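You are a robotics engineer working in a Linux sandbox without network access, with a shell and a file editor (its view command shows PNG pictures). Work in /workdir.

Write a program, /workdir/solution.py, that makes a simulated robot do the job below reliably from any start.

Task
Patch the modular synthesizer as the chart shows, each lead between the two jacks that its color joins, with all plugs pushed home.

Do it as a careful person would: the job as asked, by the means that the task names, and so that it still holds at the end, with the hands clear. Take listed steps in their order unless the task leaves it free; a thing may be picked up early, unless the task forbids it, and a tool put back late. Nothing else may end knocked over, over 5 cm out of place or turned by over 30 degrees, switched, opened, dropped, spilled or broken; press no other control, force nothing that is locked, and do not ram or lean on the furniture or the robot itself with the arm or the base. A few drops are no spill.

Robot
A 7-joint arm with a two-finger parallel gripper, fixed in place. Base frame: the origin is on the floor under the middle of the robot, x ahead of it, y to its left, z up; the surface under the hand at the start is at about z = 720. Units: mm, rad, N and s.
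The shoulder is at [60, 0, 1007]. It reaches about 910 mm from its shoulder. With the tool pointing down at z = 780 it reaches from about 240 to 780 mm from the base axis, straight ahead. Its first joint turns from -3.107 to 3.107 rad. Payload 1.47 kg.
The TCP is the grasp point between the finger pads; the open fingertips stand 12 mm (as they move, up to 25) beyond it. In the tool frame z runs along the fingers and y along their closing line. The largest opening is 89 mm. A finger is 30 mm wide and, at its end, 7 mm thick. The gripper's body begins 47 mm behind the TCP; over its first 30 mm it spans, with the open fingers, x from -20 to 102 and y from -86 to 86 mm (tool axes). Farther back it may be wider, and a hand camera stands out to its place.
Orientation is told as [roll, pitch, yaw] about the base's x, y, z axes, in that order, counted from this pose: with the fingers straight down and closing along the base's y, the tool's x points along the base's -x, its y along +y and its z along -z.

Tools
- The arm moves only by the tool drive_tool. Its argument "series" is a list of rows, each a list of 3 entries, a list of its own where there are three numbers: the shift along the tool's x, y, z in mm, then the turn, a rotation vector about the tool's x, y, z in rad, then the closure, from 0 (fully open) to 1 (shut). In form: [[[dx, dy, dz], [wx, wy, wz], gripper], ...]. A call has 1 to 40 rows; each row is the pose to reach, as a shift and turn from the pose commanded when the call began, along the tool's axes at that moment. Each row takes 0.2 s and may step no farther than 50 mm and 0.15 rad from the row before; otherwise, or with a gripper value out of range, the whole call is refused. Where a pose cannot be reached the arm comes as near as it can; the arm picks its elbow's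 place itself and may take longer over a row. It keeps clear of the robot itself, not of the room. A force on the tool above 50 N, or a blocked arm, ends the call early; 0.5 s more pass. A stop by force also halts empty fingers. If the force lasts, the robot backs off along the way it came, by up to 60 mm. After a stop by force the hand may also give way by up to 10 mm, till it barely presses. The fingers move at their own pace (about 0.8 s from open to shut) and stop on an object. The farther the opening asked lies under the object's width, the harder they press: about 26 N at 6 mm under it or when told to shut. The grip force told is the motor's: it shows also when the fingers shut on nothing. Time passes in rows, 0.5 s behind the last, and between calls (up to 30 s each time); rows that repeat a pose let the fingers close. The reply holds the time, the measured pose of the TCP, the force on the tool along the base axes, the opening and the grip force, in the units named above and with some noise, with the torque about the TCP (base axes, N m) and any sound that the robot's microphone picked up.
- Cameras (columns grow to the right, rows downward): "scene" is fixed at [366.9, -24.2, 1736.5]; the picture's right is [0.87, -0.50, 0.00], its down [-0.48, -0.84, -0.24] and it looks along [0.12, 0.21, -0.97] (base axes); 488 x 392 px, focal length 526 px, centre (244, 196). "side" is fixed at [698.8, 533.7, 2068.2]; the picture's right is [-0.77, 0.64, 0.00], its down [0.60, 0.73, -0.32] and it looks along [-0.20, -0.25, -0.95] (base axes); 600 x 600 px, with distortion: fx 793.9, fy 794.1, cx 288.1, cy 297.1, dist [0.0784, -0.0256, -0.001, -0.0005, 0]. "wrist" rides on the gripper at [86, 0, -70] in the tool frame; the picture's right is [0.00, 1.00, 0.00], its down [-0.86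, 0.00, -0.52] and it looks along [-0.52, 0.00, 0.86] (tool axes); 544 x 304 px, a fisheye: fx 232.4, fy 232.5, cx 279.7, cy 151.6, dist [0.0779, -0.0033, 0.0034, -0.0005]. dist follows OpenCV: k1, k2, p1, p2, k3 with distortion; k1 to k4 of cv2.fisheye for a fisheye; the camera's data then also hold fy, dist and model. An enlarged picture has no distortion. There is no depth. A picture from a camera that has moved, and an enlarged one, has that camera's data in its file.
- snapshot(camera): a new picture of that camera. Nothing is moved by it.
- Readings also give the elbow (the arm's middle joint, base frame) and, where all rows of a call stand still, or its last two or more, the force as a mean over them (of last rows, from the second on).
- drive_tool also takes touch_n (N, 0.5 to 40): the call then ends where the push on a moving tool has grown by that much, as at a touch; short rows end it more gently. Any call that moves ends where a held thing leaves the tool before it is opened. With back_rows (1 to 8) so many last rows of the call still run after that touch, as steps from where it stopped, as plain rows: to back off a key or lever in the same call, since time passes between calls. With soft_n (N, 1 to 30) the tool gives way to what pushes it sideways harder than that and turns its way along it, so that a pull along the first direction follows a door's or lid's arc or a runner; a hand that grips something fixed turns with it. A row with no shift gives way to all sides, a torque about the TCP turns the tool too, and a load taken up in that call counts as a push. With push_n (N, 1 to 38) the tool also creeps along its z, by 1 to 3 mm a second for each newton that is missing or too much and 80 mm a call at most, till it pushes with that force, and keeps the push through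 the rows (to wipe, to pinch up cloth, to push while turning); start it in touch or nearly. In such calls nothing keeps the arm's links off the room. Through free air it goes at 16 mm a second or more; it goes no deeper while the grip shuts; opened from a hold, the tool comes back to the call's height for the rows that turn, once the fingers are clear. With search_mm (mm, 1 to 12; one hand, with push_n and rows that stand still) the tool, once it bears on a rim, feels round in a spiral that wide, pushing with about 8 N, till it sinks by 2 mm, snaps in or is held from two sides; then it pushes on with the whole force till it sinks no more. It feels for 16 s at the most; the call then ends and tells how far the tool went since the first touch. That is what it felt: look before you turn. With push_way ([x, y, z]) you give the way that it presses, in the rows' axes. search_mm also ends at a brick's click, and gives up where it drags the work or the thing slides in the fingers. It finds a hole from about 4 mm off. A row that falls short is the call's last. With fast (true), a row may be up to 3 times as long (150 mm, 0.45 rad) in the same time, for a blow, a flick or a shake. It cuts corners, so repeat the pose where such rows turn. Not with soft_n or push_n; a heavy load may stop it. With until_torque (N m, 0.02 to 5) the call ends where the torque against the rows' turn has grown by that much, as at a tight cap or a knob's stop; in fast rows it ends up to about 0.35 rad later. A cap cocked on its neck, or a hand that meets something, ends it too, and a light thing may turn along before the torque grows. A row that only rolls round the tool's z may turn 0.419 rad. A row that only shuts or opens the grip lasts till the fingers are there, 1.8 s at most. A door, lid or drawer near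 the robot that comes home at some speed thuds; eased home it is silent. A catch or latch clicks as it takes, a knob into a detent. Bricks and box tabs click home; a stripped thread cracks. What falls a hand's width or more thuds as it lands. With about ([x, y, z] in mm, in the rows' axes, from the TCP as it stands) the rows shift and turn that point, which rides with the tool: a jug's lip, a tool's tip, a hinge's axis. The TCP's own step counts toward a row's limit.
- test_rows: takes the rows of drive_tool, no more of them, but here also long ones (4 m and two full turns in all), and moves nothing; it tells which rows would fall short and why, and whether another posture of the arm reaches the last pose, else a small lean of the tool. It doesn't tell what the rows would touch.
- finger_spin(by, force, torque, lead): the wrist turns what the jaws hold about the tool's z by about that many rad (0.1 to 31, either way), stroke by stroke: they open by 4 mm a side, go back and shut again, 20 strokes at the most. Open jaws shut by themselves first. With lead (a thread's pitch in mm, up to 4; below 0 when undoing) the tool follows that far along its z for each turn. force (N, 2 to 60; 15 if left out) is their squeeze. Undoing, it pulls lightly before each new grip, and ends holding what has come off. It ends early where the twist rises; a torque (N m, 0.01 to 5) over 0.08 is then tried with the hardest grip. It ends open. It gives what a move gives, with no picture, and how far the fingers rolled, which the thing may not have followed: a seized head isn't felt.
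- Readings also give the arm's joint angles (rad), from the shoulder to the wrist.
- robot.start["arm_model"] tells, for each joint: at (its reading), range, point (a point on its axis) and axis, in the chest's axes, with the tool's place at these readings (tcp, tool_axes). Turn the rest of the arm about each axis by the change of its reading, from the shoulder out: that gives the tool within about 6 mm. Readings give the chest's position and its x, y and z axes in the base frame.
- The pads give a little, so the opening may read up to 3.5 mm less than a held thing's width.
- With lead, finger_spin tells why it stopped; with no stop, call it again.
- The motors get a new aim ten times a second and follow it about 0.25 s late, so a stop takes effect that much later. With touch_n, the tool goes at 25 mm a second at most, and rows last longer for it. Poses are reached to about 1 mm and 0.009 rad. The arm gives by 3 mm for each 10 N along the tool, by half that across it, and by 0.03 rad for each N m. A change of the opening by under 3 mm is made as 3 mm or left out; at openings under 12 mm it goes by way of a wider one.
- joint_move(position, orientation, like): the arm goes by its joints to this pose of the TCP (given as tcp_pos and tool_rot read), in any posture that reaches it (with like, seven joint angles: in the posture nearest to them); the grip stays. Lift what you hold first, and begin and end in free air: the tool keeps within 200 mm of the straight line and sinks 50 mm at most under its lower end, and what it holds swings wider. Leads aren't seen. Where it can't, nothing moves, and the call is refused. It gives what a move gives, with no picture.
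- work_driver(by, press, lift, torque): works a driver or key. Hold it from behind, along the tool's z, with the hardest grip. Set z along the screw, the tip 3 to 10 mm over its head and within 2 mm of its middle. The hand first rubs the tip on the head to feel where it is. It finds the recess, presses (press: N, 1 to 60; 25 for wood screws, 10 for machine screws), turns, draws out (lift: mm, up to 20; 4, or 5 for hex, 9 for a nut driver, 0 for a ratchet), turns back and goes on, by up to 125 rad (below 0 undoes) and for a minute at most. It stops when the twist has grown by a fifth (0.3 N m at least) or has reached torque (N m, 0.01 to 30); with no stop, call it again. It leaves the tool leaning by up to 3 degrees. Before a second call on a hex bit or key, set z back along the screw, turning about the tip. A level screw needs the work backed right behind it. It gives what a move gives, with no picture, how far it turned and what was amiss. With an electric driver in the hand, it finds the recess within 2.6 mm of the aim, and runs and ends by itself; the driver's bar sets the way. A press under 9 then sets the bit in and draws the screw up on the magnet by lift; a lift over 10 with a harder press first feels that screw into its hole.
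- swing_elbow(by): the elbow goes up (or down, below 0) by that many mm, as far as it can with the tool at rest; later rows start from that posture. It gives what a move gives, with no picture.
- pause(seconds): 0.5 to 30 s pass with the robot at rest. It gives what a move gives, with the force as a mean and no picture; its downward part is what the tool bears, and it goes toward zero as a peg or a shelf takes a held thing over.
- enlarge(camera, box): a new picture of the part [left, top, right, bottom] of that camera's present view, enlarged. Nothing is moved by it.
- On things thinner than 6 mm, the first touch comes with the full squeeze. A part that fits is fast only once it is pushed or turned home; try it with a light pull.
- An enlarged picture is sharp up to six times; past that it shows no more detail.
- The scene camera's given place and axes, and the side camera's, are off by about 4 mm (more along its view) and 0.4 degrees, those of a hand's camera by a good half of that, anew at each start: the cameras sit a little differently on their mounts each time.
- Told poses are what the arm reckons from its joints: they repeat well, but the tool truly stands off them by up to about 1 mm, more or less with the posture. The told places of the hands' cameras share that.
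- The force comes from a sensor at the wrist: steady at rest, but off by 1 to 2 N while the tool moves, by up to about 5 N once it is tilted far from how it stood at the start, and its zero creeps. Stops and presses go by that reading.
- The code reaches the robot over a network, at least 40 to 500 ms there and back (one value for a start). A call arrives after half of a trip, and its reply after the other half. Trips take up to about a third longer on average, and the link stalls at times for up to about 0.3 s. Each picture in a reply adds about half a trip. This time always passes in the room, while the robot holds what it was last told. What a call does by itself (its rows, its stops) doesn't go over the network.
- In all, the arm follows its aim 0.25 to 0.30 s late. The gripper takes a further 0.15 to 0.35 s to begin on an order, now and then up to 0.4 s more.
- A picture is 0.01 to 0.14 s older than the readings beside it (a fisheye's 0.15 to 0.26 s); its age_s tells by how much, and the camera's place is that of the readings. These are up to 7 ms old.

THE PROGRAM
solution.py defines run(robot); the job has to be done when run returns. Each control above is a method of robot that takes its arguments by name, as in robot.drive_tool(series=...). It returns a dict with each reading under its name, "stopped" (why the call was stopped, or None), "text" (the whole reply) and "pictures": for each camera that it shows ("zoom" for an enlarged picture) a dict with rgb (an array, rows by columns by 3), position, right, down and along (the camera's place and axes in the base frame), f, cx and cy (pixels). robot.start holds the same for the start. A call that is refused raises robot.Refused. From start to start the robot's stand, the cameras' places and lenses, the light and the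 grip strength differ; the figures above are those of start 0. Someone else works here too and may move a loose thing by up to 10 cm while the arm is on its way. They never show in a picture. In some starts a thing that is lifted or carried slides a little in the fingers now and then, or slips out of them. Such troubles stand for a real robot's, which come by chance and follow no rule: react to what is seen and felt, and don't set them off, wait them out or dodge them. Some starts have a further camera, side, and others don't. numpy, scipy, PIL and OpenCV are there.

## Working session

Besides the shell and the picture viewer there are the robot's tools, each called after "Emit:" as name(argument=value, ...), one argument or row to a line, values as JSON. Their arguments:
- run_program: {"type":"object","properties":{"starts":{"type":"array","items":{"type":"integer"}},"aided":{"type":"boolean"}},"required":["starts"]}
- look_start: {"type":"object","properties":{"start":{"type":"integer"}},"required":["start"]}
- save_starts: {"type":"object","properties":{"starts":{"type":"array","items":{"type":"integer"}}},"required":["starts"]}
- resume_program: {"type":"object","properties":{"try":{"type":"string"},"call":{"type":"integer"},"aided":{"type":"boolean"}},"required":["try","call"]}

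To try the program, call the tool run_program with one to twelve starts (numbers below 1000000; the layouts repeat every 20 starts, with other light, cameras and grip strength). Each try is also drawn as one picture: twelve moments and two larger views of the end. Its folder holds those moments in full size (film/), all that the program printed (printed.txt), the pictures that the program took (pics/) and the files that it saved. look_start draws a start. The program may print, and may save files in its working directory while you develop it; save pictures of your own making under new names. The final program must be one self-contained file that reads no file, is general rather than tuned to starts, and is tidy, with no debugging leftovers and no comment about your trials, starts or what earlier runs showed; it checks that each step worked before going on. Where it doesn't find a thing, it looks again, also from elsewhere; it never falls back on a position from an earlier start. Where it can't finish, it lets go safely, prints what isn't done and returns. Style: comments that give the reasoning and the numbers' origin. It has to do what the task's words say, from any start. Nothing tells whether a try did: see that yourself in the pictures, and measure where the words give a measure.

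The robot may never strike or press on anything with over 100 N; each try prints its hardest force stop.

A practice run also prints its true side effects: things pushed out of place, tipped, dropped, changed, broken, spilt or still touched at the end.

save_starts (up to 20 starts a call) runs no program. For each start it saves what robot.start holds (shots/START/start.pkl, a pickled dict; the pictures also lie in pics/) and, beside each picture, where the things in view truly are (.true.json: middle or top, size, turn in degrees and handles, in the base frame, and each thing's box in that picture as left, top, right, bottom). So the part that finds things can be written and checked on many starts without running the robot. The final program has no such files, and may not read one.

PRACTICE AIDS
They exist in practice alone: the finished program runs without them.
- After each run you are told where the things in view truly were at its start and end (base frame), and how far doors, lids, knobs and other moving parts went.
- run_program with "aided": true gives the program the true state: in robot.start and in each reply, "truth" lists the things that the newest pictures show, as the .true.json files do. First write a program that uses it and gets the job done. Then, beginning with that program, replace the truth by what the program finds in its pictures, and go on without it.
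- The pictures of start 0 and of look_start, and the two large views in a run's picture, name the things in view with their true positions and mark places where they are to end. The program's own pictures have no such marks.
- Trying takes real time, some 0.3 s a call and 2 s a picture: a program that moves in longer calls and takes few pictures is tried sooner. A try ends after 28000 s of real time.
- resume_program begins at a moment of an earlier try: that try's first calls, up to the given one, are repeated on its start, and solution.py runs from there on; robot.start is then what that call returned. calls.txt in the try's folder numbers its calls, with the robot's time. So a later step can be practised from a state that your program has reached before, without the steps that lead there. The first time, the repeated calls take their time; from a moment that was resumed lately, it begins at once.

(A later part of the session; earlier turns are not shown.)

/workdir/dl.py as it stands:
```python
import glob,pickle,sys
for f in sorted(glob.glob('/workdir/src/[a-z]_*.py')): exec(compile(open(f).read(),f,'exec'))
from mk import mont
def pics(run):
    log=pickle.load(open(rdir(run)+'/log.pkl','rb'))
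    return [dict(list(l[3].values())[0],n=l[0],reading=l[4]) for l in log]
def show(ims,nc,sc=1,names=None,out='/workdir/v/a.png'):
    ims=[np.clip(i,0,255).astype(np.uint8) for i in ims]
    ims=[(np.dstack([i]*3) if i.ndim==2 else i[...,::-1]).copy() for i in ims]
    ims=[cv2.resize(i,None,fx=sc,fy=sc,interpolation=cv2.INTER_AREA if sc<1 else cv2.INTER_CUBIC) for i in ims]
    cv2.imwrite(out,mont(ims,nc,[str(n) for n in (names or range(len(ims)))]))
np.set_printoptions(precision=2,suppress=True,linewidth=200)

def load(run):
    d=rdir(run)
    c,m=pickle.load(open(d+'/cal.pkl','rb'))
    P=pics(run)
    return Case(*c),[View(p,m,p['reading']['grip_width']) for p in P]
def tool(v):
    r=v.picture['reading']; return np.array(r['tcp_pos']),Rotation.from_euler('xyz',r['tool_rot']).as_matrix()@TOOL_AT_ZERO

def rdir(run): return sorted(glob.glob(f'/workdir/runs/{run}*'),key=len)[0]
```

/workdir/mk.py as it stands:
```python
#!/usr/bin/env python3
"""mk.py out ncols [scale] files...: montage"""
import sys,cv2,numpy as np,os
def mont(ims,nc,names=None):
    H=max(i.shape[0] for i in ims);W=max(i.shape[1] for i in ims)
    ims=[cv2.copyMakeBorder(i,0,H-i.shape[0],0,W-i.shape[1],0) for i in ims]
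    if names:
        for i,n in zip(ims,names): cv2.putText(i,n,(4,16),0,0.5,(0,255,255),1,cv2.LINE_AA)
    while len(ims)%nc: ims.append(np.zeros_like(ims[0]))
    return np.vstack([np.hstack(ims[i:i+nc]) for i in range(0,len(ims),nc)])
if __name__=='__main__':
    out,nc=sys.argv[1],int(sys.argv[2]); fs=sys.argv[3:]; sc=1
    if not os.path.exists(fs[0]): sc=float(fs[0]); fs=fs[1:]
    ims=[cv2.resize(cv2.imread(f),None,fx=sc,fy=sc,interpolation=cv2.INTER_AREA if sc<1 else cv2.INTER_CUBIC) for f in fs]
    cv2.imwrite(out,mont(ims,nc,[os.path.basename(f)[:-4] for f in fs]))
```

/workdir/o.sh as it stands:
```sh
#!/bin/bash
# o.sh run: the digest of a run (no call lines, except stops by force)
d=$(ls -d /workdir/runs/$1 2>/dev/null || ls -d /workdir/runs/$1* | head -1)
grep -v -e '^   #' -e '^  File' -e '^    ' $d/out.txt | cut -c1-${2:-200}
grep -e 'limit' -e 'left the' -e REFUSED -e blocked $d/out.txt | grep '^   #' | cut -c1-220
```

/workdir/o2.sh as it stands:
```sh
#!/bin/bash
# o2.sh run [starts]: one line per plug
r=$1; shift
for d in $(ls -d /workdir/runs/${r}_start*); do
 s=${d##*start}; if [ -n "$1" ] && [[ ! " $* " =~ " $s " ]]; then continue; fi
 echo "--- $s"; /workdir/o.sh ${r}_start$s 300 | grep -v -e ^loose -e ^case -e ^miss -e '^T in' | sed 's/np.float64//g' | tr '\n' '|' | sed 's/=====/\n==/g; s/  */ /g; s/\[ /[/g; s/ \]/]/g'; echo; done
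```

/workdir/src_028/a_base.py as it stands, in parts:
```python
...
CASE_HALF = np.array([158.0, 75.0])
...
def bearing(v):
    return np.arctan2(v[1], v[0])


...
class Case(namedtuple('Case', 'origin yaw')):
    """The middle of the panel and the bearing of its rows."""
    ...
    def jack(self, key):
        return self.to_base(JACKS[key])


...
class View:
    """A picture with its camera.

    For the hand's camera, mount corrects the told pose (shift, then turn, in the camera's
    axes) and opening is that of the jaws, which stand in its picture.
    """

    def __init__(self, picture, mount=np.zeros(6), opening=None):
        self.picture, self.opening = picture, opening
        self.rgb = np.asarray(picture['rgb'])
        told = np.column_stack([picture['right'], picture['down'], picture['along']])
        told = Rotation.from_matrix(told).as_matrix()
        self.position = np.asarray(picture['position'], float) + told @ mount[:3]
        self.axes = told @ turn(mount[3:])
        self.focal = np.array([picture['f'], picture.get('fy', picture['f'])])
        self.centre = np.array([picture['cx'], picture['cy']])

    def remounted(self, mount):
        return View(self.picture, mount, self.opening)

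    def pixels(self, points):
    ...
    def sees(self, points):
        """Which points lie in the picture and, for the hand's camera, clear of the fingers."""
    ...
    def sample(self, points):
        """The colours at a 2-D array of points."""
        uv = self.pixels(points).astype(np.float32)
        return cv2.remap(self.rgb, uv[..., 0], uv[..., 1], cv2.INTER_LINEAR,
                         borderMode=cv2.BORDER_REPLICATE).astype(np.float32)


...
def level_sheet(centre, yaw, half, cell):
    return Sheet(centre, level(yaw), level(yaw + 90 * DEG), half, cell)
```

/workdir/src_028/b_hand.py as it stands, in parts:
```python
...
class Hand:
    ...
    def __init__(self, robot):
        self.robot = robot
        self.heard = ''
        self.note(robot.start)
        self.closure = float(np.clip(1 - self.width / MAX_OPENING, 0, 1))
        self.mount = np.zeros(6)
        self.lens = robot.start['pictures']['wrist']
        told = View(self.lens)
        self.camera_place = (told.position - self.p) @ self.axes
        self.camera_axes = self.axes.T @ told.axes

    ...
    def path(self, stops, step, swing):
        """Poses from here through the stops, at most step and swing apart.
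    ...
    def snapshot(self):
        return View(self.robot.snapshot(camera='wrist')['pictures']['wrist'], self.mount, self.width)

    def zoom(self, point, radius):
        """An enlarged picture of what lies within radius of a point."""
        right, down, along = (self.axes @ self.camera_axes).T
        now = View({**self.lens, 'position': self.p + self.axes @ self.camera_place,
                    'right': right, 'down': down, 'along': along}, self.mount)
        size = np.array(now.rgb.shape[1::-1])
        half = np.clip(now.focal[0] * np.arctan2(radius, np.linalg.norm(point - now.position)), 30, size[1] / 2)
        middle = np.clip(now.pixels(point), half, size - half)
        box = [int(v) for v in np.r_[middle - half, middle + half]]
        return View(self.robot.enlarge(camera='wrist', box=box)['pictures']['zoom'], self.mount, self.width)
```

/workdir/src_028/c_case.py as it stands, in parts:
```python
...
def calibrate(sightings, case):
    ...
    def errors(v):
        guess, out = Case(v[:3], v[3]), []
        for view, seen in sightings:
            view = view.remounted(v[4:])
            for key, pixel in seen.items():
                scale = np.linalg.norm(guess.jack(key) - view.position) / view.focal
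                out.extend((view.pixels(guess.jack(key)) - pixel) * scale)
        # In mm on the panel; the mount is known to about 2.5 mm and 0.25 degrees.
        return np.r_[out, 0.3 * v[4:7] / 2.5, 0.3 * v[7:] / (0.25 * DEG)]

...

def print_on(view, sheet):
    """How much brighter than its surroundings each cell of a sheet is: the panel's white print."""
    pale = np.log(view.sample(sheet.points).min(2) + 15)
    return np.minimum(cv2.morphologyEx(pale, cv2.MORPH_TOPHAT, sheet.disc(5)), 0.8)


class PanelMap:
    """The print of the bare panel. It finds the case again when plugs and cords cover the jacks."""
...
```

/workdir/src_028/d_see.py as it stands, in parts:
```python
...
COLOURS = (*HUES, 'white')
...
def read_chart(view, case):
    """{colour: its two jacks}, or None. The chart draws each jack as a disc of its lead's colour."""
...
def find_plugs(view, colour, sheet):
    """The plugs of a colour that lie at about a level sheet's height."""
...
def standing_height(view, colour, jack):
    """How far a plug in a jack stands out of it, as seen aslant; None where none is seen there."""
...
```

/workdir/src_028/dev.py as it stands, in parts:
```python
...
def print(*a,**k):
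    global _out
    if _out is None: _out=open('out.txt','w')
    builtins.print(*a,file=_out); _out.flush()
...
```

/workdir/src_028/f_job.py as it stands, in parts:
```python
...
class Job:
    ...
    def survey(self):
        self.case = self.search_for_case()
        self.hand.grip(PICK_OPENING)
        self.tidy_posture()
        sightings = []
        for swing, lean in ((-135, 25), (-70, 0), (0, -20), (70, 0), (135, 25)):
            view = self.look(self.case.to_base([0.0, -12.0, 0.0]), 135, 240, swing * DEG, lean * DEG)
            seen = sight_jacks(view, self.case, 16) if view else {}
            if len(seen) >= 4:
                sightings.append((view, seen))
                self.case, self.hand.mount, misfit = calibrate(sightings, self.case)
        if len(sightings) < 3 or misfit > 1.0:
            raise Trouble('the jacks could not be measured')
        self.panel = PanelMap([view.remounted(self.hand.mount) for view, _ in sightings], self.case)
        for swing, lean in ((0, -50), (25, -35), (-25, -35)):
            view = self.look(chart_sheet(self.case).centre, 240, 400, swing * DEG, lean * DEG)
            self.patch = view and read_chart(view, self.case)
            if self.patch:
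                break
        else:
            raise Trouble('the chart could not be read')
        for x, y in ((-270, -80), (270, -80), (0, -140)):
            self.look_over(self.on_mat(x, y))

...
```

```bash
cd /workdir && for s in 21 23 24; do echo "--- $s"; grep -B5 -E '^Trying again: a move' runs/028_start$s/out.txt | cut -c1-175 | sed 's/stopped in row/STOP/'; done; grep -n -B3 'no longer where' runs/028_start23/out.txt | grep pic; grep -n -B3 'no longer where' runs/028_start31/out.txt | grep pic
```

```text
--- 21
   #350 shift n=9 {'push_n': 8, 'soft_n': 1, 'push_way': [0.4050193554268689, 0.0036572226911456077, 0.9143007964842808]} t=750.4 p=[121.   14.6  30.8] F=[-2.4  0.1  4.6] w=13
deep [  0.2   0.1 -17.3]
   #351 shift n=5 {'push_n': 2, 'soft_n': 1, 'push_way': [0.40501935542686907, 0.006400104508756964, 0.9142857104821669]} t=752.0 p=[120.8  14.6  30.8] F=[-0.6  1.   2.6] w=13
   #352 shift n=3  t=753.7 p=[118.8  13.2  28.9] F=[-3.2 -0.4  2.7] w=25.2 q=[ 0.7  0.8 -0.3  1.4  0.5  1.3  0.6]  
   #353 move n=6 {'touch_n': 6} t=755.0 p=[121.3  13.2  32.9] F=[-3.5 -0.5  0.9] w=25.2 q=[ 0.7  0.8 -0.3  1.4  0.5  1.4  0.6]  STOP 2: the force on the tool changed
Trying again: a move was stopped (STOP 2: the force on the tool changed by as much as was asked; the commanded pose now lies on the row's line, as far along as the t
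--- 23
   #60 enlarge pic13 look_at_held
seen (0.6,14.2) 25.8
   #61 test None
yaw -110
   #62 move n=21 {'touch_n': 4} t=106.5 p=[-99.7 -15.9 134.5] F=[ 1.3 -1.2 -1.6] w=13.7 q=[ 0.9 -0.1  0.   2.4 -0.5  0.4 -2.3]  STOP 19: the force on the tool change
Trying again: a move was stopped (STOP 19: the force on the tool changed by as much as was asked; the commanded pose now lies on the row's line, as far along as the 
--
   #295 enlarge pic55 look_at_held
seen (0.8,14.1) 23.6
   #296 test None
yaw -120
   #297 move n=22 {'touch_n': 4} t=638.8 p=[-35.9 -18.3 134.4] F=[ 1.1 -1.4 -1.6] w=14.0 q=[ 0.9 -0.1 -0.1  2.4 -0.4  0.5 -2.3]  STOP 18: the force on the tool chang
Trying again: a move was stopped (STOP 18: the force on the tool changed by as much as was asked; the commanded pose now lies on the row's line, as far along as the 
--- 24
   #205 enlarge pic37 look_at_held
seen (0.1,13.6) 21.6
   #206 test None
yaw -70
   #207 move n=35 {'touch_n': 4} t=434.5 p=[111.8 126.8 179.8] F=[0.2 0.3 1.9] w=13.7 q=[ 0.4  0.7 -0.2  1.2  0.6  1.   2. ]  STOP 21: the force on the tool changed 
Trying again: a move was stopped (STOP 21: the force on the tool changed by as much as was asked; the commanded pose now lies on the row's line, as far along as the 
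--
   #263 enlarge pic49 look_at_held
seen (0.8,12.7) 23.9
   #264 test None
yaw -70
   #265 move n=35 {'touch_n': 4} t=545.1 p=[ 96.7 138.1 183.2] F=[0.3 0.5 2.2] w=13.7 q=[ 0.5  0.7 -0.2  1.3  0.7  0.9  2. ]  STOP 22: the force on the tool changed 
Trying again: a move was stopped (STOP 22: the force on the tool changed by as much as was asked; the commanded pose now lies on the row's line, as far along as the 
--
   #323 enlarge pic61 look_at_held
seen (0.9,17.2) 17.5
   #324 test None
yaw -70
   #325 move n=35 {'touch_n': 4} t=669.1 p=[ 91.9 141.9 183.9] F=[0.  0.1 2.9] w=13.7 q=[ 0.4  0.7 -0.2  1.2  0.6  0.9  2.1]  STOP 22: the force on the tool changed 
Trying again: a move was stopped (STOP 22: the force on the tool changed by as much as was asked; the commanded pose now lies on the row's line, as far along as the 
683-   #532 enlarge pic125 look
685-   #534 enlarge pic126 close_look
723-   #566 enlarge pic134 look
725-   #568 enlarge pic135 close_look
763-   #600 enlarge pic143 look
765-   #602 enlarge pic144 close_look
1298-   #1014 enlarge pic258 look
1300-   #1016 enlarge pic259 close_look
1338-   #1048 enlarge pic267 look
1340-   #1050 enlarge pic268 close_look
443-   #336 enlarge pic60 look
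445-   #338 enlarge pic61 close_look
484-   #371 enlarge pic69 look
486-   #373 enlarge pic70 close_look
525-   #406 enlarge pic78 look
527-   #408 enlarge pic79 close_look
698-   #539 enlarge pic103 look
700-   #541 enlarge pic104 close_look
804-   #623 enlarge pic121 close_look
846-   #659 enlarge pic130 close_look
```

```bash
cd /workdir && cat > t9.py <<'EOF'
exec(open('/workdir/dl.py').read())
c1,V=load('028_start23'); c2,W=load('028_start31')
ov=[i for i,v in enumerate(V) if v.picture['reading']['label']=='overview']
print(ov)
show([cv2.resize(v.rgb,(500,500)) for v in (V[126],W[61],W[121],V[ov[-1]],V[ov[6]],W[-6])],3)
EOF
python3 t9.py
```

```text
[9, 14, 19, 27, 35, 43, 51, 56, 61, 88, 93, 118, 123, 127, 132, 136, 141, 145, 150, 158, 166, 191, 196, 221, 226, 251, 256, 260, 265]
```

View /workdir/v/a.png

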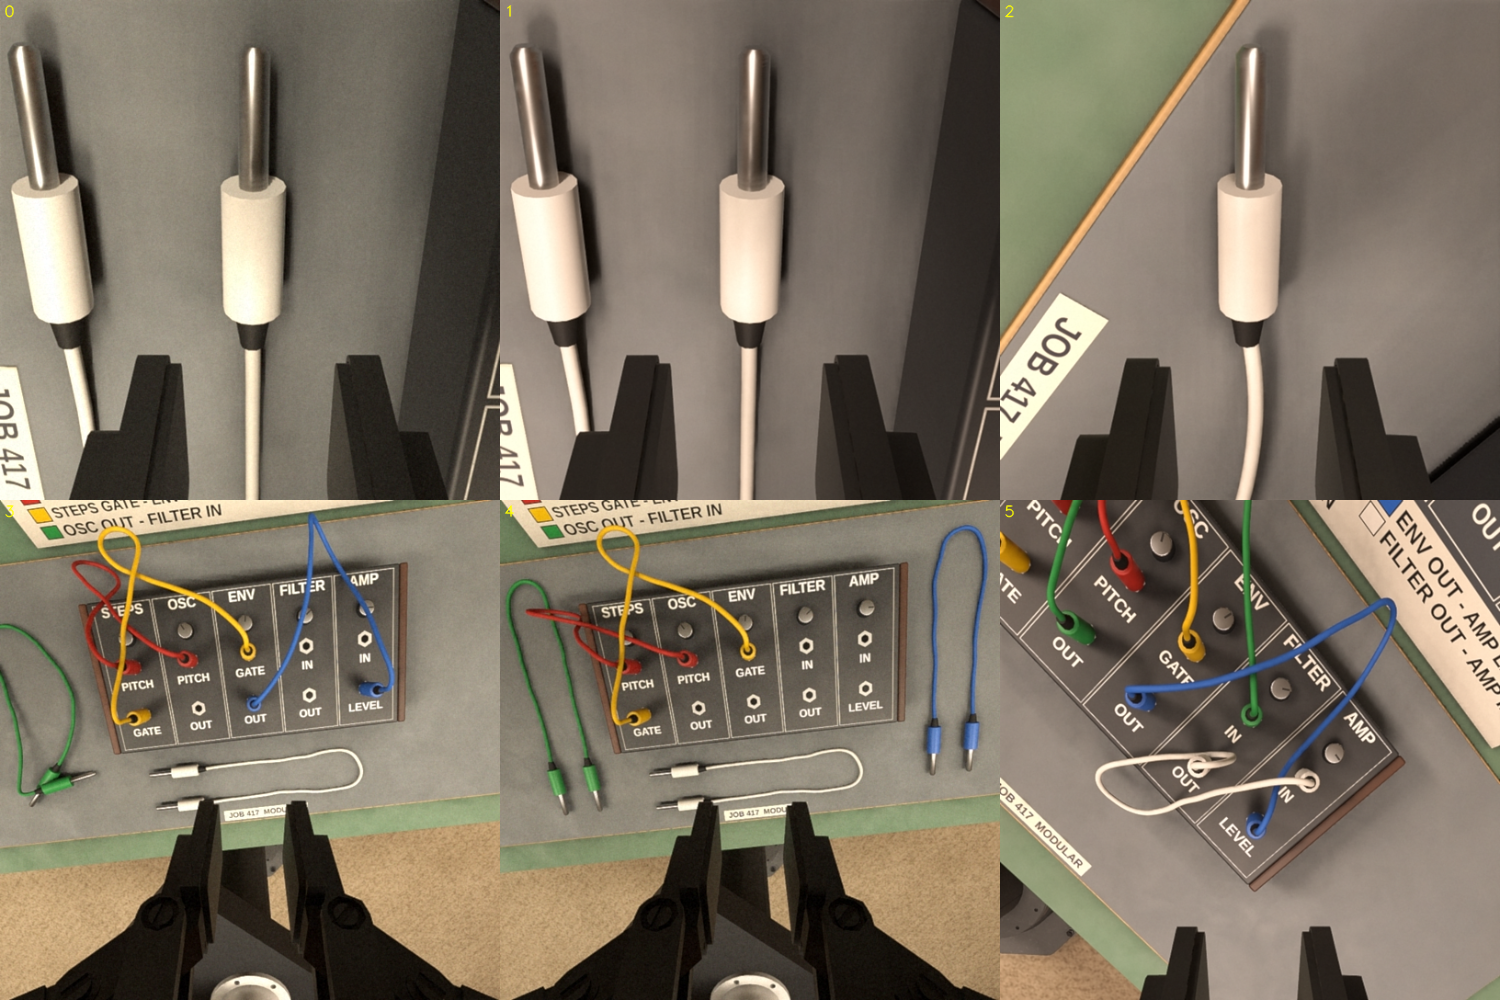

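```bash
cd /workdir && ./o2.sh 028 22 30 31 | sed 's/INSPECT {[^}]*}/INSP/g' | cut -c1-700 | grep -v -e '^== red' -e '^== yellow'; grep INSPECT runs/028_start22/out.txt runs/028_start30/out.txt | sed 's/np.float64//g; s/[()]//g' | cut -c1-420; grep INSPECT runs/028_start31/out.txt | sed 's/np.float64//g; s/[()]//g' | sed -n '7p;8p' | cut -c200-420
```

```text
--- 22

== green (3, 1)|close [-211.2 -111.4 -45.6] -87.6 -1.6|ground 0.1|seen (-0.2,14.1) 24.4|yaw -110|seen (-0.3,14.0) 25.4|touch [-0.5 -0.4 -7.]|deep [-0.7 -0.6 -19.5]|boot 7.7|push 8 8.5 |push 22 -2.5 snap|
== green (1, 0)|close [-247.6 -123.1 -44.9] -140.7 -3.0|ground 0.2|seen (-0.1,13.7) 22.0|yaw -100|seen (0.1,14.1) 24.0|touch [-0.9 -0.5 2.]|search [-1.3 0.8 -17.]|deep [-1.2 0.8 -17.1]|boot 7.3|push 8 11.1 |push 22 2.5 |push 30 1.4 |push 38 0.6 |Trying again: the green plug did not snap into jack (1, 0).|INSPECT {(1, 1): [(-1.5), (-0.5), (-4.0), None], (0, 1): [None, (-1.5), None, None], (2, 1): [(-1.5), (-3.0), (-3.0), (-1.5)], (0, 0): [(-1.0), (-1.0), None, (-2.5)], (3, 1): [(-1.|
== white (4, 1)|close [-92.5 -116.2 -44.2] 179.7 0.3|ground -0.0|seen (0.2,14.0) 23.9|yaw -30|seen (0.6,14.0) 24.5|touch [0.3 -0. -11.7]|deep [0. 0.2 -19.]|boot 7.3|push 8 11.5 |push 22 0.3 snap|
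== white (3, 0)|close [-89. -168.8 -43.3] -136.9 -4.0|ground -0.1|seen (-0.1,14.0) 24.2|yaw -110|seen (-0.0,13.8) 24.2|touch [-1. 0.3 -6.3]|deep [-1.3 0.3 -17.2]|boot 7.3|push 8 12.6 |push 22 9.9 |push 30 -0.2 snap|
== blue (2, 0)|close [213.3 -109.1 -45.3] -89.9 -1.7|ground 0.3|seen (-0.1,14.1) 20.6|yaw -70|seen (-0.1,14.0) 21.2|WIPE -135 35|touch [0. 0.7 -11.2]|deep [-0.1 0.7 -15.8]|deep [-0.3 0.7 -19.8]|boot 8.0|push 8 8.1 |push 22 -1.1 |push 30 -1.0 |push 38 -2.2 snap|
== blue (4, 0)|close [252.9 -115.1 -45.5] -40.2 -3.2|ground 0.3|seen (0.2,13.8) 21.1|yaw -80|seen (0.2,14.2) 23.4|touch [-0.1 0.3 -11.9]|deep [-0.2 0.4 -18.5]|boot 7.7|push 8 10.9 |push 22 -0.8 snap|INSP t=680.5 p=[-59.8 -68. 35.8] F=[-3.2 -0.6 17.] w=0.0 q=[0.9 0.4 -0.1 2.1 -2.2 0.2 -0.7] sto|
--- 30

== green (3, 1)|close [-212.1 -109.2 -44.1] -90.0 -1.7|ground -0.4|seen (0.9,13.5) 23.5|yaw -140|seen (0.4,13.4) 26.1|touch [-0.5 -0.5 -11.7]|deep [-0.3 -0.6 -18.7]|boot 6.8|push 8 11.5 |push 22 0.1 snap|
== green (1, 0)|close [-241.6 -119. -44.6] -134.7 -3.0|ground -0.4|seen (0.4,13.1) 21.4|yaw -120|seen (-0.1,13.1) 23.9|touch [-0.6 0.2 -12.3]|deep [-0.4 0.3 -18.2]|boot 7.2|push 8 10.6 |push 22 -0.3 snap|
== white (4, 1)|close [-93.9 -113.7 -42.4] 179.9 -0.1|ground -0.5|seen (0.3,13.3) 25.4|yaw -20|seen (0.1,13.6) 27.0|touch [0. 0.6 -2.9]|deep [0.2 -0.3 -16.4]|boot 7.2|push 8 11.8 |push 22 0.6 snap|
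== white (3, 0)|close [-89. -169.1 -43.] -142.0 -0.8|ground -0.4|seen (0.4,13.9) 27.3|yaw -130|seen (0.3,13.6) 28.1|touch [-0.1 -0.1 -3.]|deep [0.3 0.1 -18.]|boot 7.2|push 8 10.1 |push 22 2.6 |push 30 1.1 |push 38 1.4 |Trying again: the white plug did not snap into jack (3, 0).|INSPECT {(1, 1): [(0.0), (0.0), (2.5), None], (0, 1): [(0.0), (0.0), None, None], (2, 1): [(0.5), (0.0), (-0.5), (0.5)], (0, 0): [(0.0), (0.0), (-0.5), (1.0)], (3, 1): [N|boot 6.4|push 8 6.0 |push 22 5.3 |push 30 4.6 |push 38 2.3 |Trying again: the white plug did not snap into jack (3, 0).|INSPECT {(1, 1): [(0.0), (0.0), (5.0), None], (0, 1): [(0.0), (0.0), None, None], (2, 1): [(0.5), (0.5), (0.5), (0.5)], (0, 0): [(
== blue (2, 0)|close [212.8 -108.5 -43.5] -90.1 -1.6|ground -0.4|seen (0.3,13.8) 24.5|yaw -90|seen (0.1,13.2) 22.9|WIPE -30 19|touch [-0.3 -0.2 -2.5]|deep [-1.2 -0.5 -18.6]|boot 7.2|push 8 11.0 |push 22 -0.7 snap|
== blue (4, 0)|close [253.3 -114.7 -44.8] -37.9 -3.9|ground -0.5|seen (0.1,13.1) 22.7|yaw -90|seen (0.0,13.0) 21.2|touch [-0.8 -0.2 -5.7]|deep [-1.1 0.1 -14.1]|deep [-1.1 0. -18.6]|boot 7.5|push 8 9.1 |push 22 6.9 |push 30 -3.0 snap|INSPECT {(1, 1): [(0.0), (0.0), (4.0), None], (0, 1): [(0.0), (0.0), None, None], (2, 1): [(0.0), (0.5), (0.0), (0.5)], (0, 0): [(0.0), (0.5), (0.5), (0.5)], (3, 1): [np.|All ten plugs are home.|
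--- 31

== green (3, 1)|close [-213.8 -106.6 -43.9] -89.3 -1.4|ground 0.1|seen (0.4,13.3) 22.0|yaw -120|seen (0.3,13.6) 24.2|touch [-0.7 -0.8 -7.4]|deep [-0.9 -0.8 -19.3]|boot 7.2|push 8 11.8 |push 22 0.9 snap|
== green (1, 0)|close [-249.9 -117.1 -44.7] -136.4 -2.7|ground 0.0|seen (0.2,12.9) 21.0|yaw -110|seen (0.0,13.4) 24.3|touch [0.3 -0.5 -2.7]|deep [0.2 -1.9 -17.9]|boot 6.8|push 8 12.8 |push 22 0.8 snap|
== white (4, 1)|Trying again: the white plug is no longer where it lay.|INSPECT {(1, 1): [(0.0), (0.5), (2.5), None], (0, 1): [(-0.5), None, None, None], (2, 1): [(0.0), (0.5), (1.0), (-1.0)], (0, 0): [(-0.5), None, (0.5), (0.0)], (3, 1): [(0.0), np.fl|
== white (4, 1)|Trying again: the white plug is no longer where it lay.|INSPECT {(1, 1): [(0.5), (0.0), (-0.5), None], (0, 1): [(0.0), None, None, None], (2, 1): [(0.5), (0.0), (-0.5), (-0.5)], (0, 0): [(0.0), None, (-0.5), (0.0)], (3, 1): [(0.5), np.f|
== white (4, 1)|Trying again: the white plug is no longer where it lay.|INSPECT {(1, 1): [(0.0), (0.0), (-4.0), None], (0, 1): [(0.0), None, None, None], (2, 1): [(0.0), (0.5), (-1.5), (-1.0)], (0, 0): [(0.0), None, (2.5), (0.5)], (3, 1): [(0.0), np.fl|
== blue (2, 0)|close [211.1 -110.7 -43.6] -91.1 -1.2|ground 0.1|seen (0.6,14.0) 25.8|yaw -80|seen (0.4,13.8) 26.6|touch [-0.4 -0.9 -1.7]|deep [-1.5 -1. -15.7]|deep [-1.8 -1.1 -18.9]|boot 7.2|push 8 12.1 |push 22 11.1 |push 30 0.3 snap|
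== blue (4, 0)|close [249.4 -116.9 -44.4] -40.2 -3.5|ground 0.2|seen (0.3,13.6) 23.9|yaw -90|seen (0.2,13.7) 24.0|touch [-0.6 -1.5 -1.8]|deep [-1.4 -2.5 -17.5]|boot 6.8|push 8 13.8 |push 22 1.0 snap|
== white (4, 1)|Trying again: the white plug is no longer where it lay.|INSPECT {(1, 1): [(0.0), (0.5), (0.5), None], (0, 1): [(-0.5), None, None, None], (2, 1): [None, None, (0.0), (-1.0)], (0, 0): [(0.0), None, (6.0), (-0.5)], (3, 1): [(0.0), (1.0), None, np.f|
== white (4, 1)|close [-95.8 -113. -43.] 179.8 -0.2|ground 0.2|seen (0.2,13.4) 23.1|yaw -20|seen (0.1,13.6) 25.2|touch [0.5 0.2 -2.9]|deep [0.3 -0.2 -17.8]|boot 7.2|push 8 12.1 |push 22 1.4 snap|
== white (3, 0)|Trying again: the white plug is no longer where it lay.|INSPECT {(1, 1): [(0.0), (1.0), (-1.5), None], (0, 1): [(-0.5), None, None, None], (2, 1): [None, None, (-1.0), (-1.0)], (0, 0): [(-0.5), None, (4.0), (-0.5)], (3, 1): [(-0.5), (1.0), None, |
== white (3, 0)|Trying again: the white plug is no longer where it lay.|INSPECT {(1, 1): [(0.0), (0.5), (1.5), None], (0, 1): [(-0.5), None, None, None], (2, 1): [None, None, (0.5), (0.0)], (0, 0): [(0.0), None, (1.0), (0.5)], (3, 1): [(0.0), (1.0), None, np.flo|
== white (3, 0)|close [-97.9 -161.1 -42.8] -144.2 -0.0|ground 0.0|seen (0.1,13.3) 24.1|yaw -120|seen (0.1,13.2) 24.2|touch [-0.2 -1.5 -3.2]|deep [-0.1 -1.7 -15.6]|deep [-0.2 -1.9 -16.5]|boot 8.0|push 8 9.4 |push 22 0.5 |push 30 -0.0 |push 38 -0.6 |Trying again: the white plug did not snap into jack (3, 0).|INSPECT {(1, 1): [(0.0), (0.5), (-3.0), None], (0, 1): [(0.0), None, None, None], (2, 1): [None, None, (-1.5), (-0.5)], (0, 0): [(0.0), None, (1.5), (0.5)], (3, 1): [None, (1.0), None, (-1.0|Trying again: no loose white plug is in sight.|INSPECT {(1, 1): [(-0.5), (0.0), (-1.5), None], (0, 1): [(-0.5), None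, None, None], (2, 1): [None, None, (-1.0), (-1.0)], (0, 0): [(-0.5), None, (5.5), (-
runs/028_start22/out.txt:INSPECT {1, 1: [-1.5, -0.5, -4.0, None], 0, 1: [None, -1.5, None, None], 2, 1: [-1.5, -3.0, -3.0, -1.5], 0, 0: [-1.0, -1.0, None, -2.5], 3, 1: [-1.5, -2.0, -3.0, -1.5], 1, 0: [2.0, 2.0, 0.5, 1.5]}
runs/028_start22/out.txt:INSPECT {1, 1: [-2.0, 0.0, -3.0, None], 0, 1: [None, -1.5, None, None], 2, 1: [None, None, -2.0, -1.5], 0, 0: [-1.5, -1.5, None, -2.0], 3, 1: [None, -3.0, None, None], 1, 0: [2.0, 2.0, 3.0, 2.0], 4, 1: [None, None, None, None], 3, 0: [None, None, None, None], 2, 0: [0.0, 1.0, 2.5, 2.0], 4, 0: [-2.5, None, None, -1.0]}
runs/028_start30/out.txt:INSPECT {1, 1: [0.0, 0.0, 2.5, None], 0, 1: [0.0, 0.0, None, None], 2, 1: [0.5, 0.0, -0.5, 0.5], 0, 0: [0.0, 0.0, -0.5, 1.0], 3, 1: [None, 0.0, None, 0.5], 1, 0: [0.0, 0.0, -0.5, 0.5], 4, 1: [0.0, 0.0, -0.5, None], 3, 0: [4.5, 4.0, 2.5, 3.5]}
runs/028_start30/out.txt:INSPECT {1, 1: [0.0, 0.0, 5.0, None], 0, 1: [0.0, 0.0, None, None], 2, 1: [0.5, 0.5, 0.5, 0.5], 0, 0: [0.0, 0.5, 1.0, 0.5], 3, 1: [None, 0.0, None, 0.5], 1, 0: [0.0, 0.0, 1.0, 0.5], 4, 1: [0.0, 1.0, None, None], 3, 0: [4.5, 4.5, 3.5, 3.5]}
runs/028_start30/out.txt:INSPECT {1, 1: [0.0, -0.5, 4.5, None], 0, 1: [-0.5, 0.0, None, None], 2, 1: [0.0, 0.0, 0.5, 0.5], 0, 0: [-0.5, 0.0, 1.0, 0.5], 3, 1: [None, 0.0, None, 0.5], 1, 0: [-0.5, -0.5, 1.0, 1.0], 4, 1: [0.0, 0.0, 0.5, None], 3, 0: [4.0, 4.0, 3.5, 4.0]}
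runs/028_start30/out.txt:INSPECT {1, 1: [0.0, 0.0, 4.0, None], 0, 1: [0.0, 0.0, None, None], 2, 1: [0.0, 0.5, 0.0, 0.5], 0, 0: [0.0, 0.5, 0.5, 0.5], 3, 1: [0.5, None, None, 0.0], 1, 0: [0.0, 0.0, 0.5, 0.5], 4, 1: [None, 1.5, None, None], 3, 0: [1.0, 0.5, 0.5, 0.5], 2, 0: [0.0, 0.5, 0.5, 0.5], 4, 0: [0.0, None, None, 0.0]}
0.5, 0.5, -2.0, -0.5], 4, 0: [0.0, None, -1.0, -0.5], 4, 1: [None, None, None, None], 3, 0: [None, None, None, None]}
0: [0.0, 0.0, -0.5, -0.5], 4, 0: [-0.5, None, -1.0, -0.5], 4, 1: [None, None, None, None], 3, 0: [None, None, None, None]}
```

```bash
cd /workdir && cat > t9.py <<'EOF'
exec(open('/workdir/dl.py').read())
c1,V=load('028_start22')
L=[(i,v.picture['reading']['label']) for i,v in enumerate(V)]
print([l for l in L if l[0]>40])
ids=[i for i,l in L if l in('jack','above green','home green','above blue','home blue','inspect') and i>50]
ids=ids[:15]
show([cv2.resize(V[i].rgb,(int(380*V[i].rgb.shape[1]/V[i].rgb.shape[0]),380))[:,-380:] if V[i].rgb.shape[0]==V[i].rgb.shape[1] else cv2.resize(V[i].rgb[:,128:432],(380,380)) for i in ids],5,names=[f'{i} {L[i][1]}' for i in ids])
EOF
python3 t9.py
```

```text
[(41, 'overview'), (42, 'look'), (43, 'jack'), (44, 'close_look'), (45, 'look_at_held'), (46, 'above green'), (47, 'look_at_held'), (48, 'home green'), (49, 'overview'), (50, 'look'), (51, 'jack'), (52, 'close_look'), (53, 'look_at_held'), (54, 'above green'), (55, 'look_at_held'), (56, 'touch green'), (57, 'home green'), (58, 'overview'), (59, 'inspect'), (60, 'inspect'), (61, 'inspect'), (62, 'inspect'), (63, 'overview'), (64, 'look'), (65, 'jack'), (66, 'close_look'), (67, 'look_at_held'), (68, 'above white'), (69, 'look_at_held'), (70, 'home white'), (71, 'overview'), (72, 'look'), (73, 'jack'), (74, 'close_look'), (75, 'look_at_held'), (76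, 'above white'), (77, 'look_at_held'), (78, 'home white'), (79, 'overview'), (80, 'look'), (81, 'jack'), (82, 'close_look'), (83, 'look_at_held'), (84, 'above blue'), (85, 'look_at_held'), (86, 'home blue'), (87, 'overview'), (88, 'look'), (89, 'jack'), (90, 'close_look'), (91, 'look_at_held'), (92, 'above blue'), (93, 'look_at_held'), (94, 'home blue'), (95, 'overview'), (96, 'inspect'), (97, 'inspect'), (98, 'inspect'), (99, 'inspect')]
```

View /workdir/v/a.png

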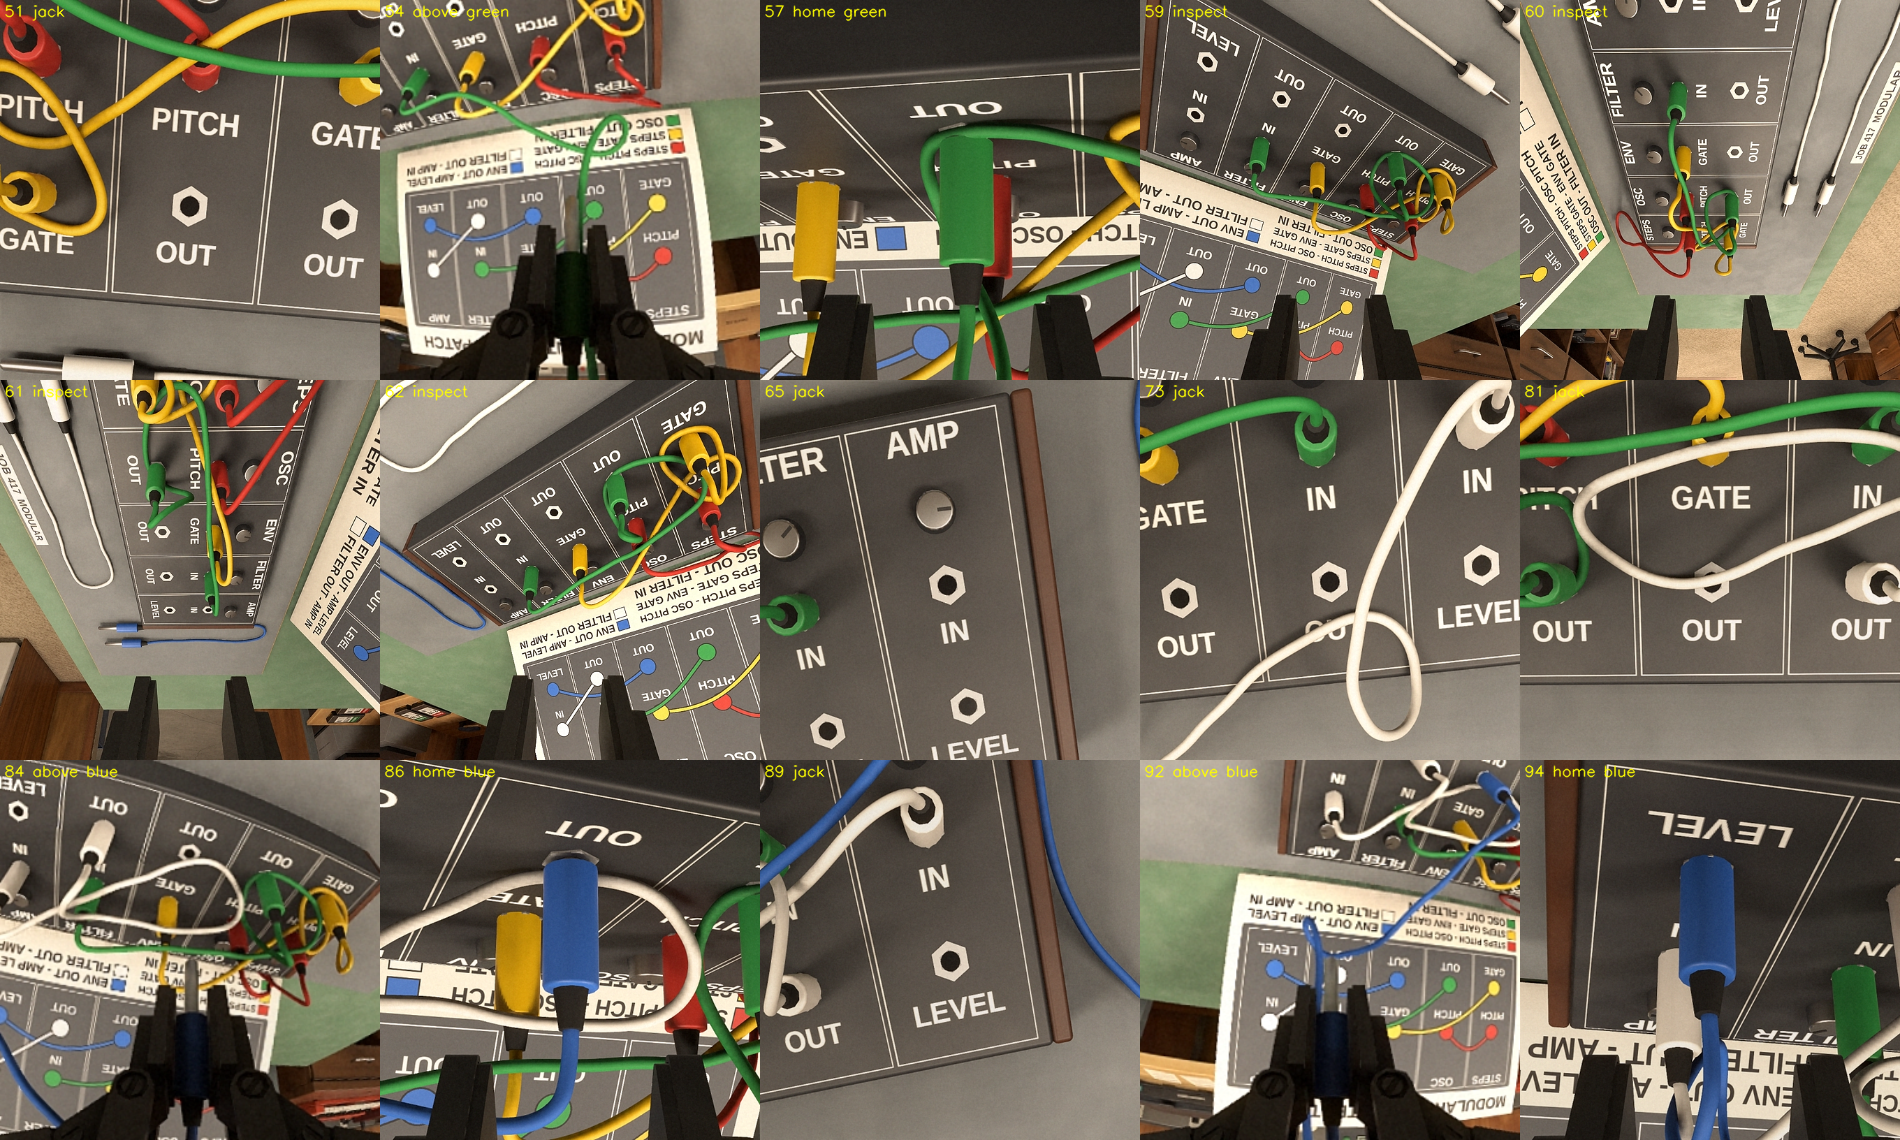

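```bash
cd /workdir && cat > t9.py <<'EOF'
exec(open('/workdir/dl.py').read())
ims=[];nm=[]
for r,sel in (('027_start6',[('hover white',1),('in white',1),('home white',1),('hover blue',0),('in blue',0)]),('027_start3',[('hover white',1),('in white',1),('hover yellow',1),('in yellow',1),('in green',1)])):
    c1,V=load(r)
    for lab,k in sel:
        v=[v for v in V if v.picture['reading']['label']==lab][k]
        ims.append(cv2.resize(v.rgb,(380,380))); nm.append(r[4:]+' '+lab)
show(ims,5,names=nm)
EOF
python3 t9.py
```

```text
(no output)
```

View /workdir/v/a.png

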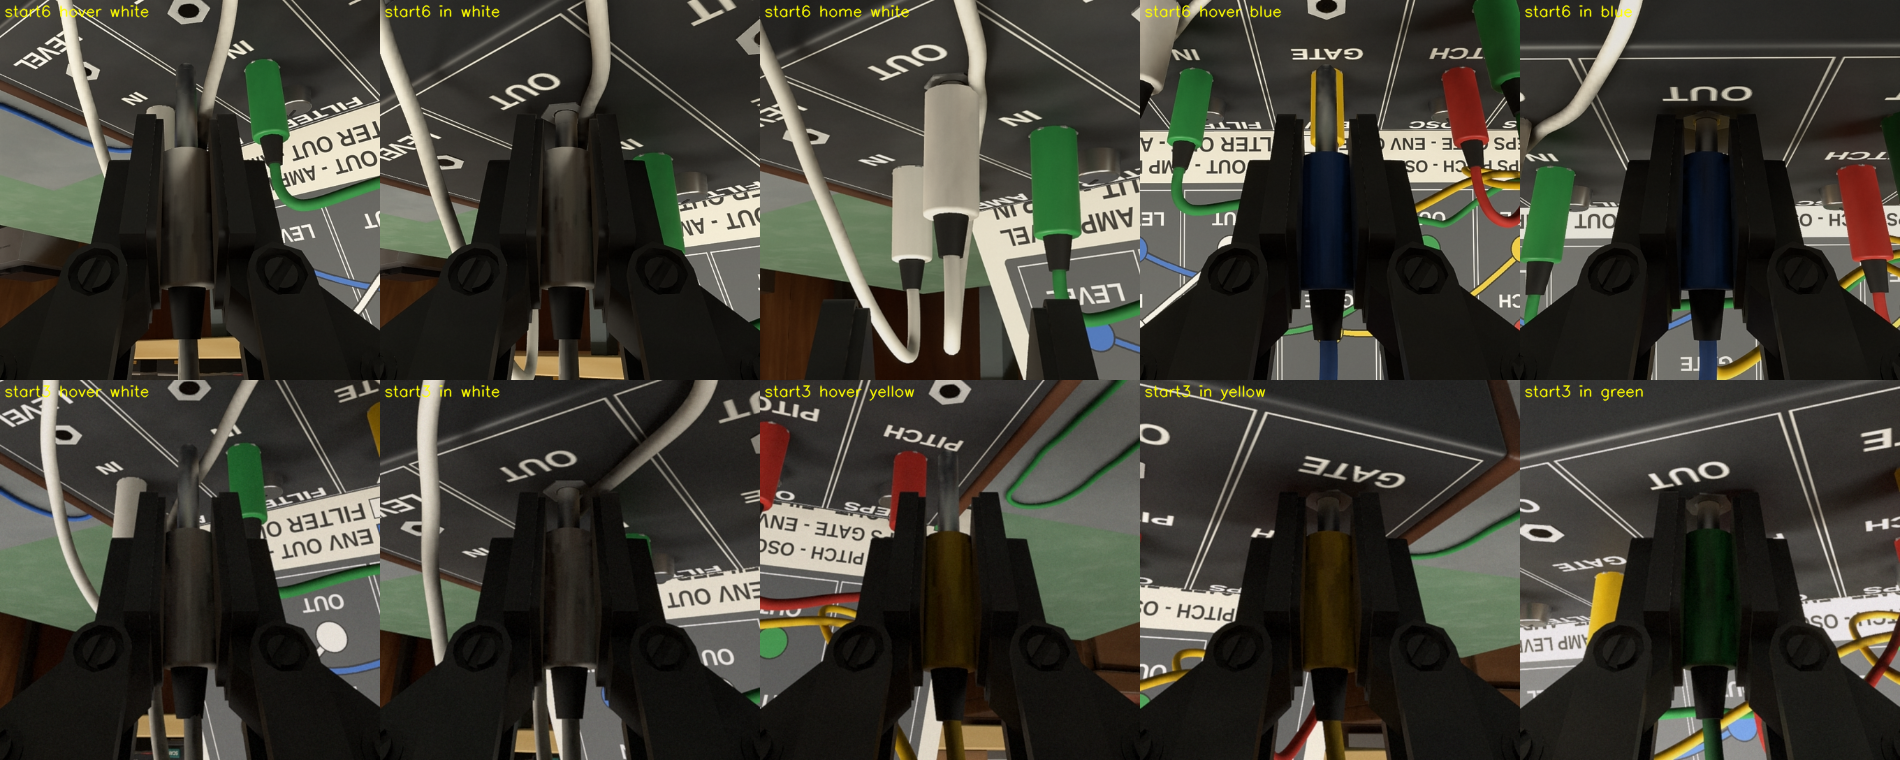

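```bash
cd /workdir && python3 - <<'EOF'
p='src/a_base.py'; s=open(p).read()
s=s.replace('''    For the hand's camera, mount corrects the told pose (shift, then turn, in the camera's
    axes) and opening is that of the jaws, which stand in its picture.
    """

    def __init__(self, picture, mount=np.zeros(6), opening=None):
        self.picture, self.opening = picture, opening
        self.rgb = np.asarray(picture['rgb'])
''','''    For the hand's camera, mount corrects the told pose (shift, then turn, in the camera's
    axes), gains undo its colour cast, and opening is that of the jaws, which stand in its picture.
    """

    def __init__(self, picture, mount=np.zeros(6), gains=1.0, opening=None):
        self.picture, self.opening = picture, opening
        self.rgb = np.minimum(np.asarray(picture['rgb']) * gains, 255).astype(np.float32)
''')
s=s.replace('''    def remounted(self, mount):
        return View(self.picture, mount, self.opening)
''','''    def corrected(self, mount, gains=1.0):
        return View(self.picture, mount, gains, self.opening)
''')
s=s.replace('''        return cv2.remap(self.rgb, uv[..., 0], uv[..., 1], cv2.INTER_LINEAR,
                         borderMode=cv2.BORDER_REPLICATE).astype(np.float32)
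''','''        return cv2.remap(self.rgb, uv[..., 0], uv[..., 1], cv2.INTER_LINEAR, borderMode=cv2.BORDER_REPLICATE)
''')
open(p,'w').write(s)
p='src/b_hand.py'; s=open(p).read()
s=s.replace("self.mount = np.zeros(6)\n","self.mount, self.gains = np.zeros(6), 1.0\n")
s=s.replace("['wrist'], self.mount, self.width)","['wrist'], self.mount, self.gains, self.width)")
s=s.replace("        return View(self.robot.enlarge(camera='wrist', box=box)['pictures']['zoom'], self.mount, self.width)",
"        picture = self.robot.enlarge(camera='wrist', box=box)['pictures']['zoom']\n        return View(picture, self.mount, self.gains, self.width)")
open(p,'w').write(s)
p='src/c_case.py'; s=open(p).read()
s=s.replace("view.remounted(v[4:])","view.corrected(v[4:])")
s=s.replace('''def print_on(view, sheet):''','''def white_balance(views, case):
    """The gains of red, green and blue that make the panel a neutral grey."""
    points = level_sheet(case.origin, case.yaw, CASE_HALF - 15, 2.0).points
    grey = np.median(np.vstack([view.sample(points)[view.sees(points)] for view in views]), axis=0)
    return grey.max() / grey


def print_on(view, sheet):''')
open(p,'w').write(s)
p='src/f_job.py'; s=open(p).read()
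s=s.replace('''        self.panel = PanelMap([view.remounted(self.hand.mount) for view, _ in sightings], self.case)
''','''        self.hand.gains = white_balance([view for view, _ in sightings], self.case)
        self.panel = PanelMap([view.corrected(self.hand.mount, self.hand.gains) for view, _ in sightings], self.case)
''')
open(p,'w').write(s)
s=open('dl.py').read()
s=s.replace("    return Case(*c),[View(p,m,p['reading']['grip_width']) for p in P]","    g=white_balance([View(p,m,1.0,25) for p in P[:5]],Case(*c))\n    return Case(*c),[View(p,m,g,p['reading']['grip_width']) for p in P]")
open('dl.py','w').write(s)
EOF
cat > t10.py <<'EOF'
exec(open('/workdir/dl.py').read())
import os
from multiprocessing import Pool
def one(r):
    case,V=load(r)
    lab=[v.picture['reading']['label'] for v in V]
    ch=[read_chart(v,case) for v in V[5:6]]
    res=[]
    for i,v in enumerate(V):
        if lab[i]!='close_look': continue
        p,ax=tool(v)
        mid=p+ax@[20-13,0,25+55-7]; yaw=bearing(ax[:,0])
        sh=level_sheet(np.r_[mid[:2],case.origin[2]-43],yaw,(60,45),0.5)
        f=[c[0] for c in COLOURS for pl in find_plugs(v,c,sh) if np.linalg.norm(pl.middle-sh.centre)<22]
        res.append(''.join(f) or '-')
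    ins=[v for v,l in zip(V,lab) if l=='inspect'][-4:] if r.startswith('028') else []
    hs={}
    for c in COLOURS:
        for k in (ch[0] or {}).get(c,[]):
            hs[c[0]+'%d%d'%k]=[h for h in [standing_height(v,c,case.jack(k)) for v in ins] if h is not None]
    return r,ch[0] is not None,' '.join(res),' '.join(k+':'+','.join('%g'%x for x in h) for k,h in hs.items()) if ins else ''
with Pool(6) as P:
    for o in P.map(one,[os.path.basename(r) for r in sorted(glob.glob('runs/02[78]_start*'))]): print(*o)
EOF
nproc; python3 t10.py; head -5 runs/028_start24/calls.txt | cut -c1-200; grep -n -i "stopped" runs/028_start24/calls.txt | head -0; wc -l runs/028_start24/calls.txt; grep -n " 434.5" runs/028_start24/calls.txt | cut -c1-150
```

```text
2
027_start0 True r r y y g g w w b b 
027_start10 True r r y y g g w w b b 
027_start11 True r r y y g g w w b b 
027_start14 True r r y y g g w w b b 
027_start15 True r r y y g g w w b b 
027_start3 True r r y y g g w w b b 
027_start4 True r r y y g g w w b b 
027_start5 True r r y y g g w w b b 
027_start6 True r r y y g g w w b b 
027_start7 True r r y y g g w w b b 
027_start8 True r r y y g g w w b b 
027_start9 True r r y y g g w w b b 
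028_start20 True r r y y g g w w b b r01:0.5,0.5 r11:0.5,1,-0.5 y00:1,0.5,-1,1.5 y21:0.5,1,-0.5,0 g10:0.5,0.5,-0.5,0.5 g31:-0.5,-0.5 b20:1,0.5,0,0.5 b40:0,-1 w30:1.5,1,-0.5,0 w41:-0.5
028_start21 True r r y y g g w w b b r01:0.5 r11:0,0,0.5 y00:-0.5,2,0 y21:1,-0.5,0.5,0.5 g10:-1,0,1.5,0.5 g31:-0.5,0.5,0.5 b20:0,-0.5,1,1 b40:0,0.5 w30:0.5,-0.5,1 w41:1.5,1.5
028_start22 True r r y y g g w w b b r01:-1.5 r11:-2,0,-3 y00:-1.5,-1.5,-2 y21:-2 g10:2,2,3,2 g31:-3,-2 b20:0,1,2.5,2 b40:-2.5,-1 w30:-2.5,-2,-1 w41:-1.5,-2.5,-1
028_start23 True r r r y y g w w w b b w w r01:-0.5,-0.5 r11:0,0,0,0 y00:0,0.5 y21:0,0 g10: g31: b20:0,0,0.5,0 b40:0,0,-0.5 w30: w41:
028_start24 True r r y y y y g g w w b b y y y y y y y y y r01:-0.5,0,-0.5 r11:0,0,0 y00: y21:0,-0.5,0.5,0.5 g10:0,0,1,0.5 g31:0,0 b20:0.5,0,0.5,0.5 b40:-0.5,1,0 w30:0.5,0.5,0.5,0 w41:0.5
028_start25 True  
028_start26 True r r y y g g w w b b r01:0,0.5 r11:0,0.5,0 y00:0.5,0.5,0,1 y21:0,2.5,-0.5,0.5 g10:0,0,0,0.5 g31:0.5,-0.5 b20:0,0,0,0.5 b40:-0.5 w30:0,0.5,0.5 w41:0.5,0.5
028_start27 True r r y y g g w w b b r01:-0.5,-0.5 r11:0.5,0 y00:-0.5,0.5,0 y21:-0.5,-0.5 g10:-1,0,0.5,-0.5 g31:-0.5,-0.5,-0.5 b20:-0.5,0,0,0 b40:-0.5,0.5 w30:0.5,0,0,0 w41:-0.5,-0.5
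028_start28 True r r y y g g w w b b r01:-0.5,-0.5 r11:0.5,-0.5,0.5 y00:0,0.5 y21:0,0 g10:0,-0.5,1,0 g31:-0.5,0,0.5 b20:0.5,-0.5,0.5,0.5 b40:-0.5,0,0 w30:0.5,-0.5,0.5 w41:0,0.5
028_start29 True r r y y g g w w b b r01:-0.5,-0.5 r11:0,0,0 y00:-0.5,0 y21:0,-0.5 g10:-0.5,-0.5,1,-0.5 g31:0,0,0 b20:0,-0.5,0.5,0.5 b40:-0.5,0 w30:0,0,0,0.5 w41:0
028_start30 True r r y y g g w w b b r01:0,0 r11:0,0 y00:0,0.5,0.5,0.5 y21:0,0.5,0,0.5 g10:0,0,0.5,0.5 g31:0.5,2,0 b20:0,0.5,0.5,0.5 b40:0,0 w30:1,0.5,0.5,0.5 w41:1.5,0.5
028_start31 True r r y y g g w w w b b w w w w w r01:-0.5 r11:0,0.5,-2 y00:0,3.5,0 y21:-0.5,-1 g10:-0.5,0.5,-1,-0.5 g31:1,-0.5 b20:0.5,0.5,-1,-0.5 b40:0,-0.5,-0.5 w30:2.5,3.5,3.5,3 w41:
1 2.8 s drive_tool
2 3.9 s drive_tool
3 7.4 s joint_move
4 7.5 s test_rows
5 12.2 s drive_tool
961 runs/028_start24/calls.txt
207:207 434.5 s drive_tool
```

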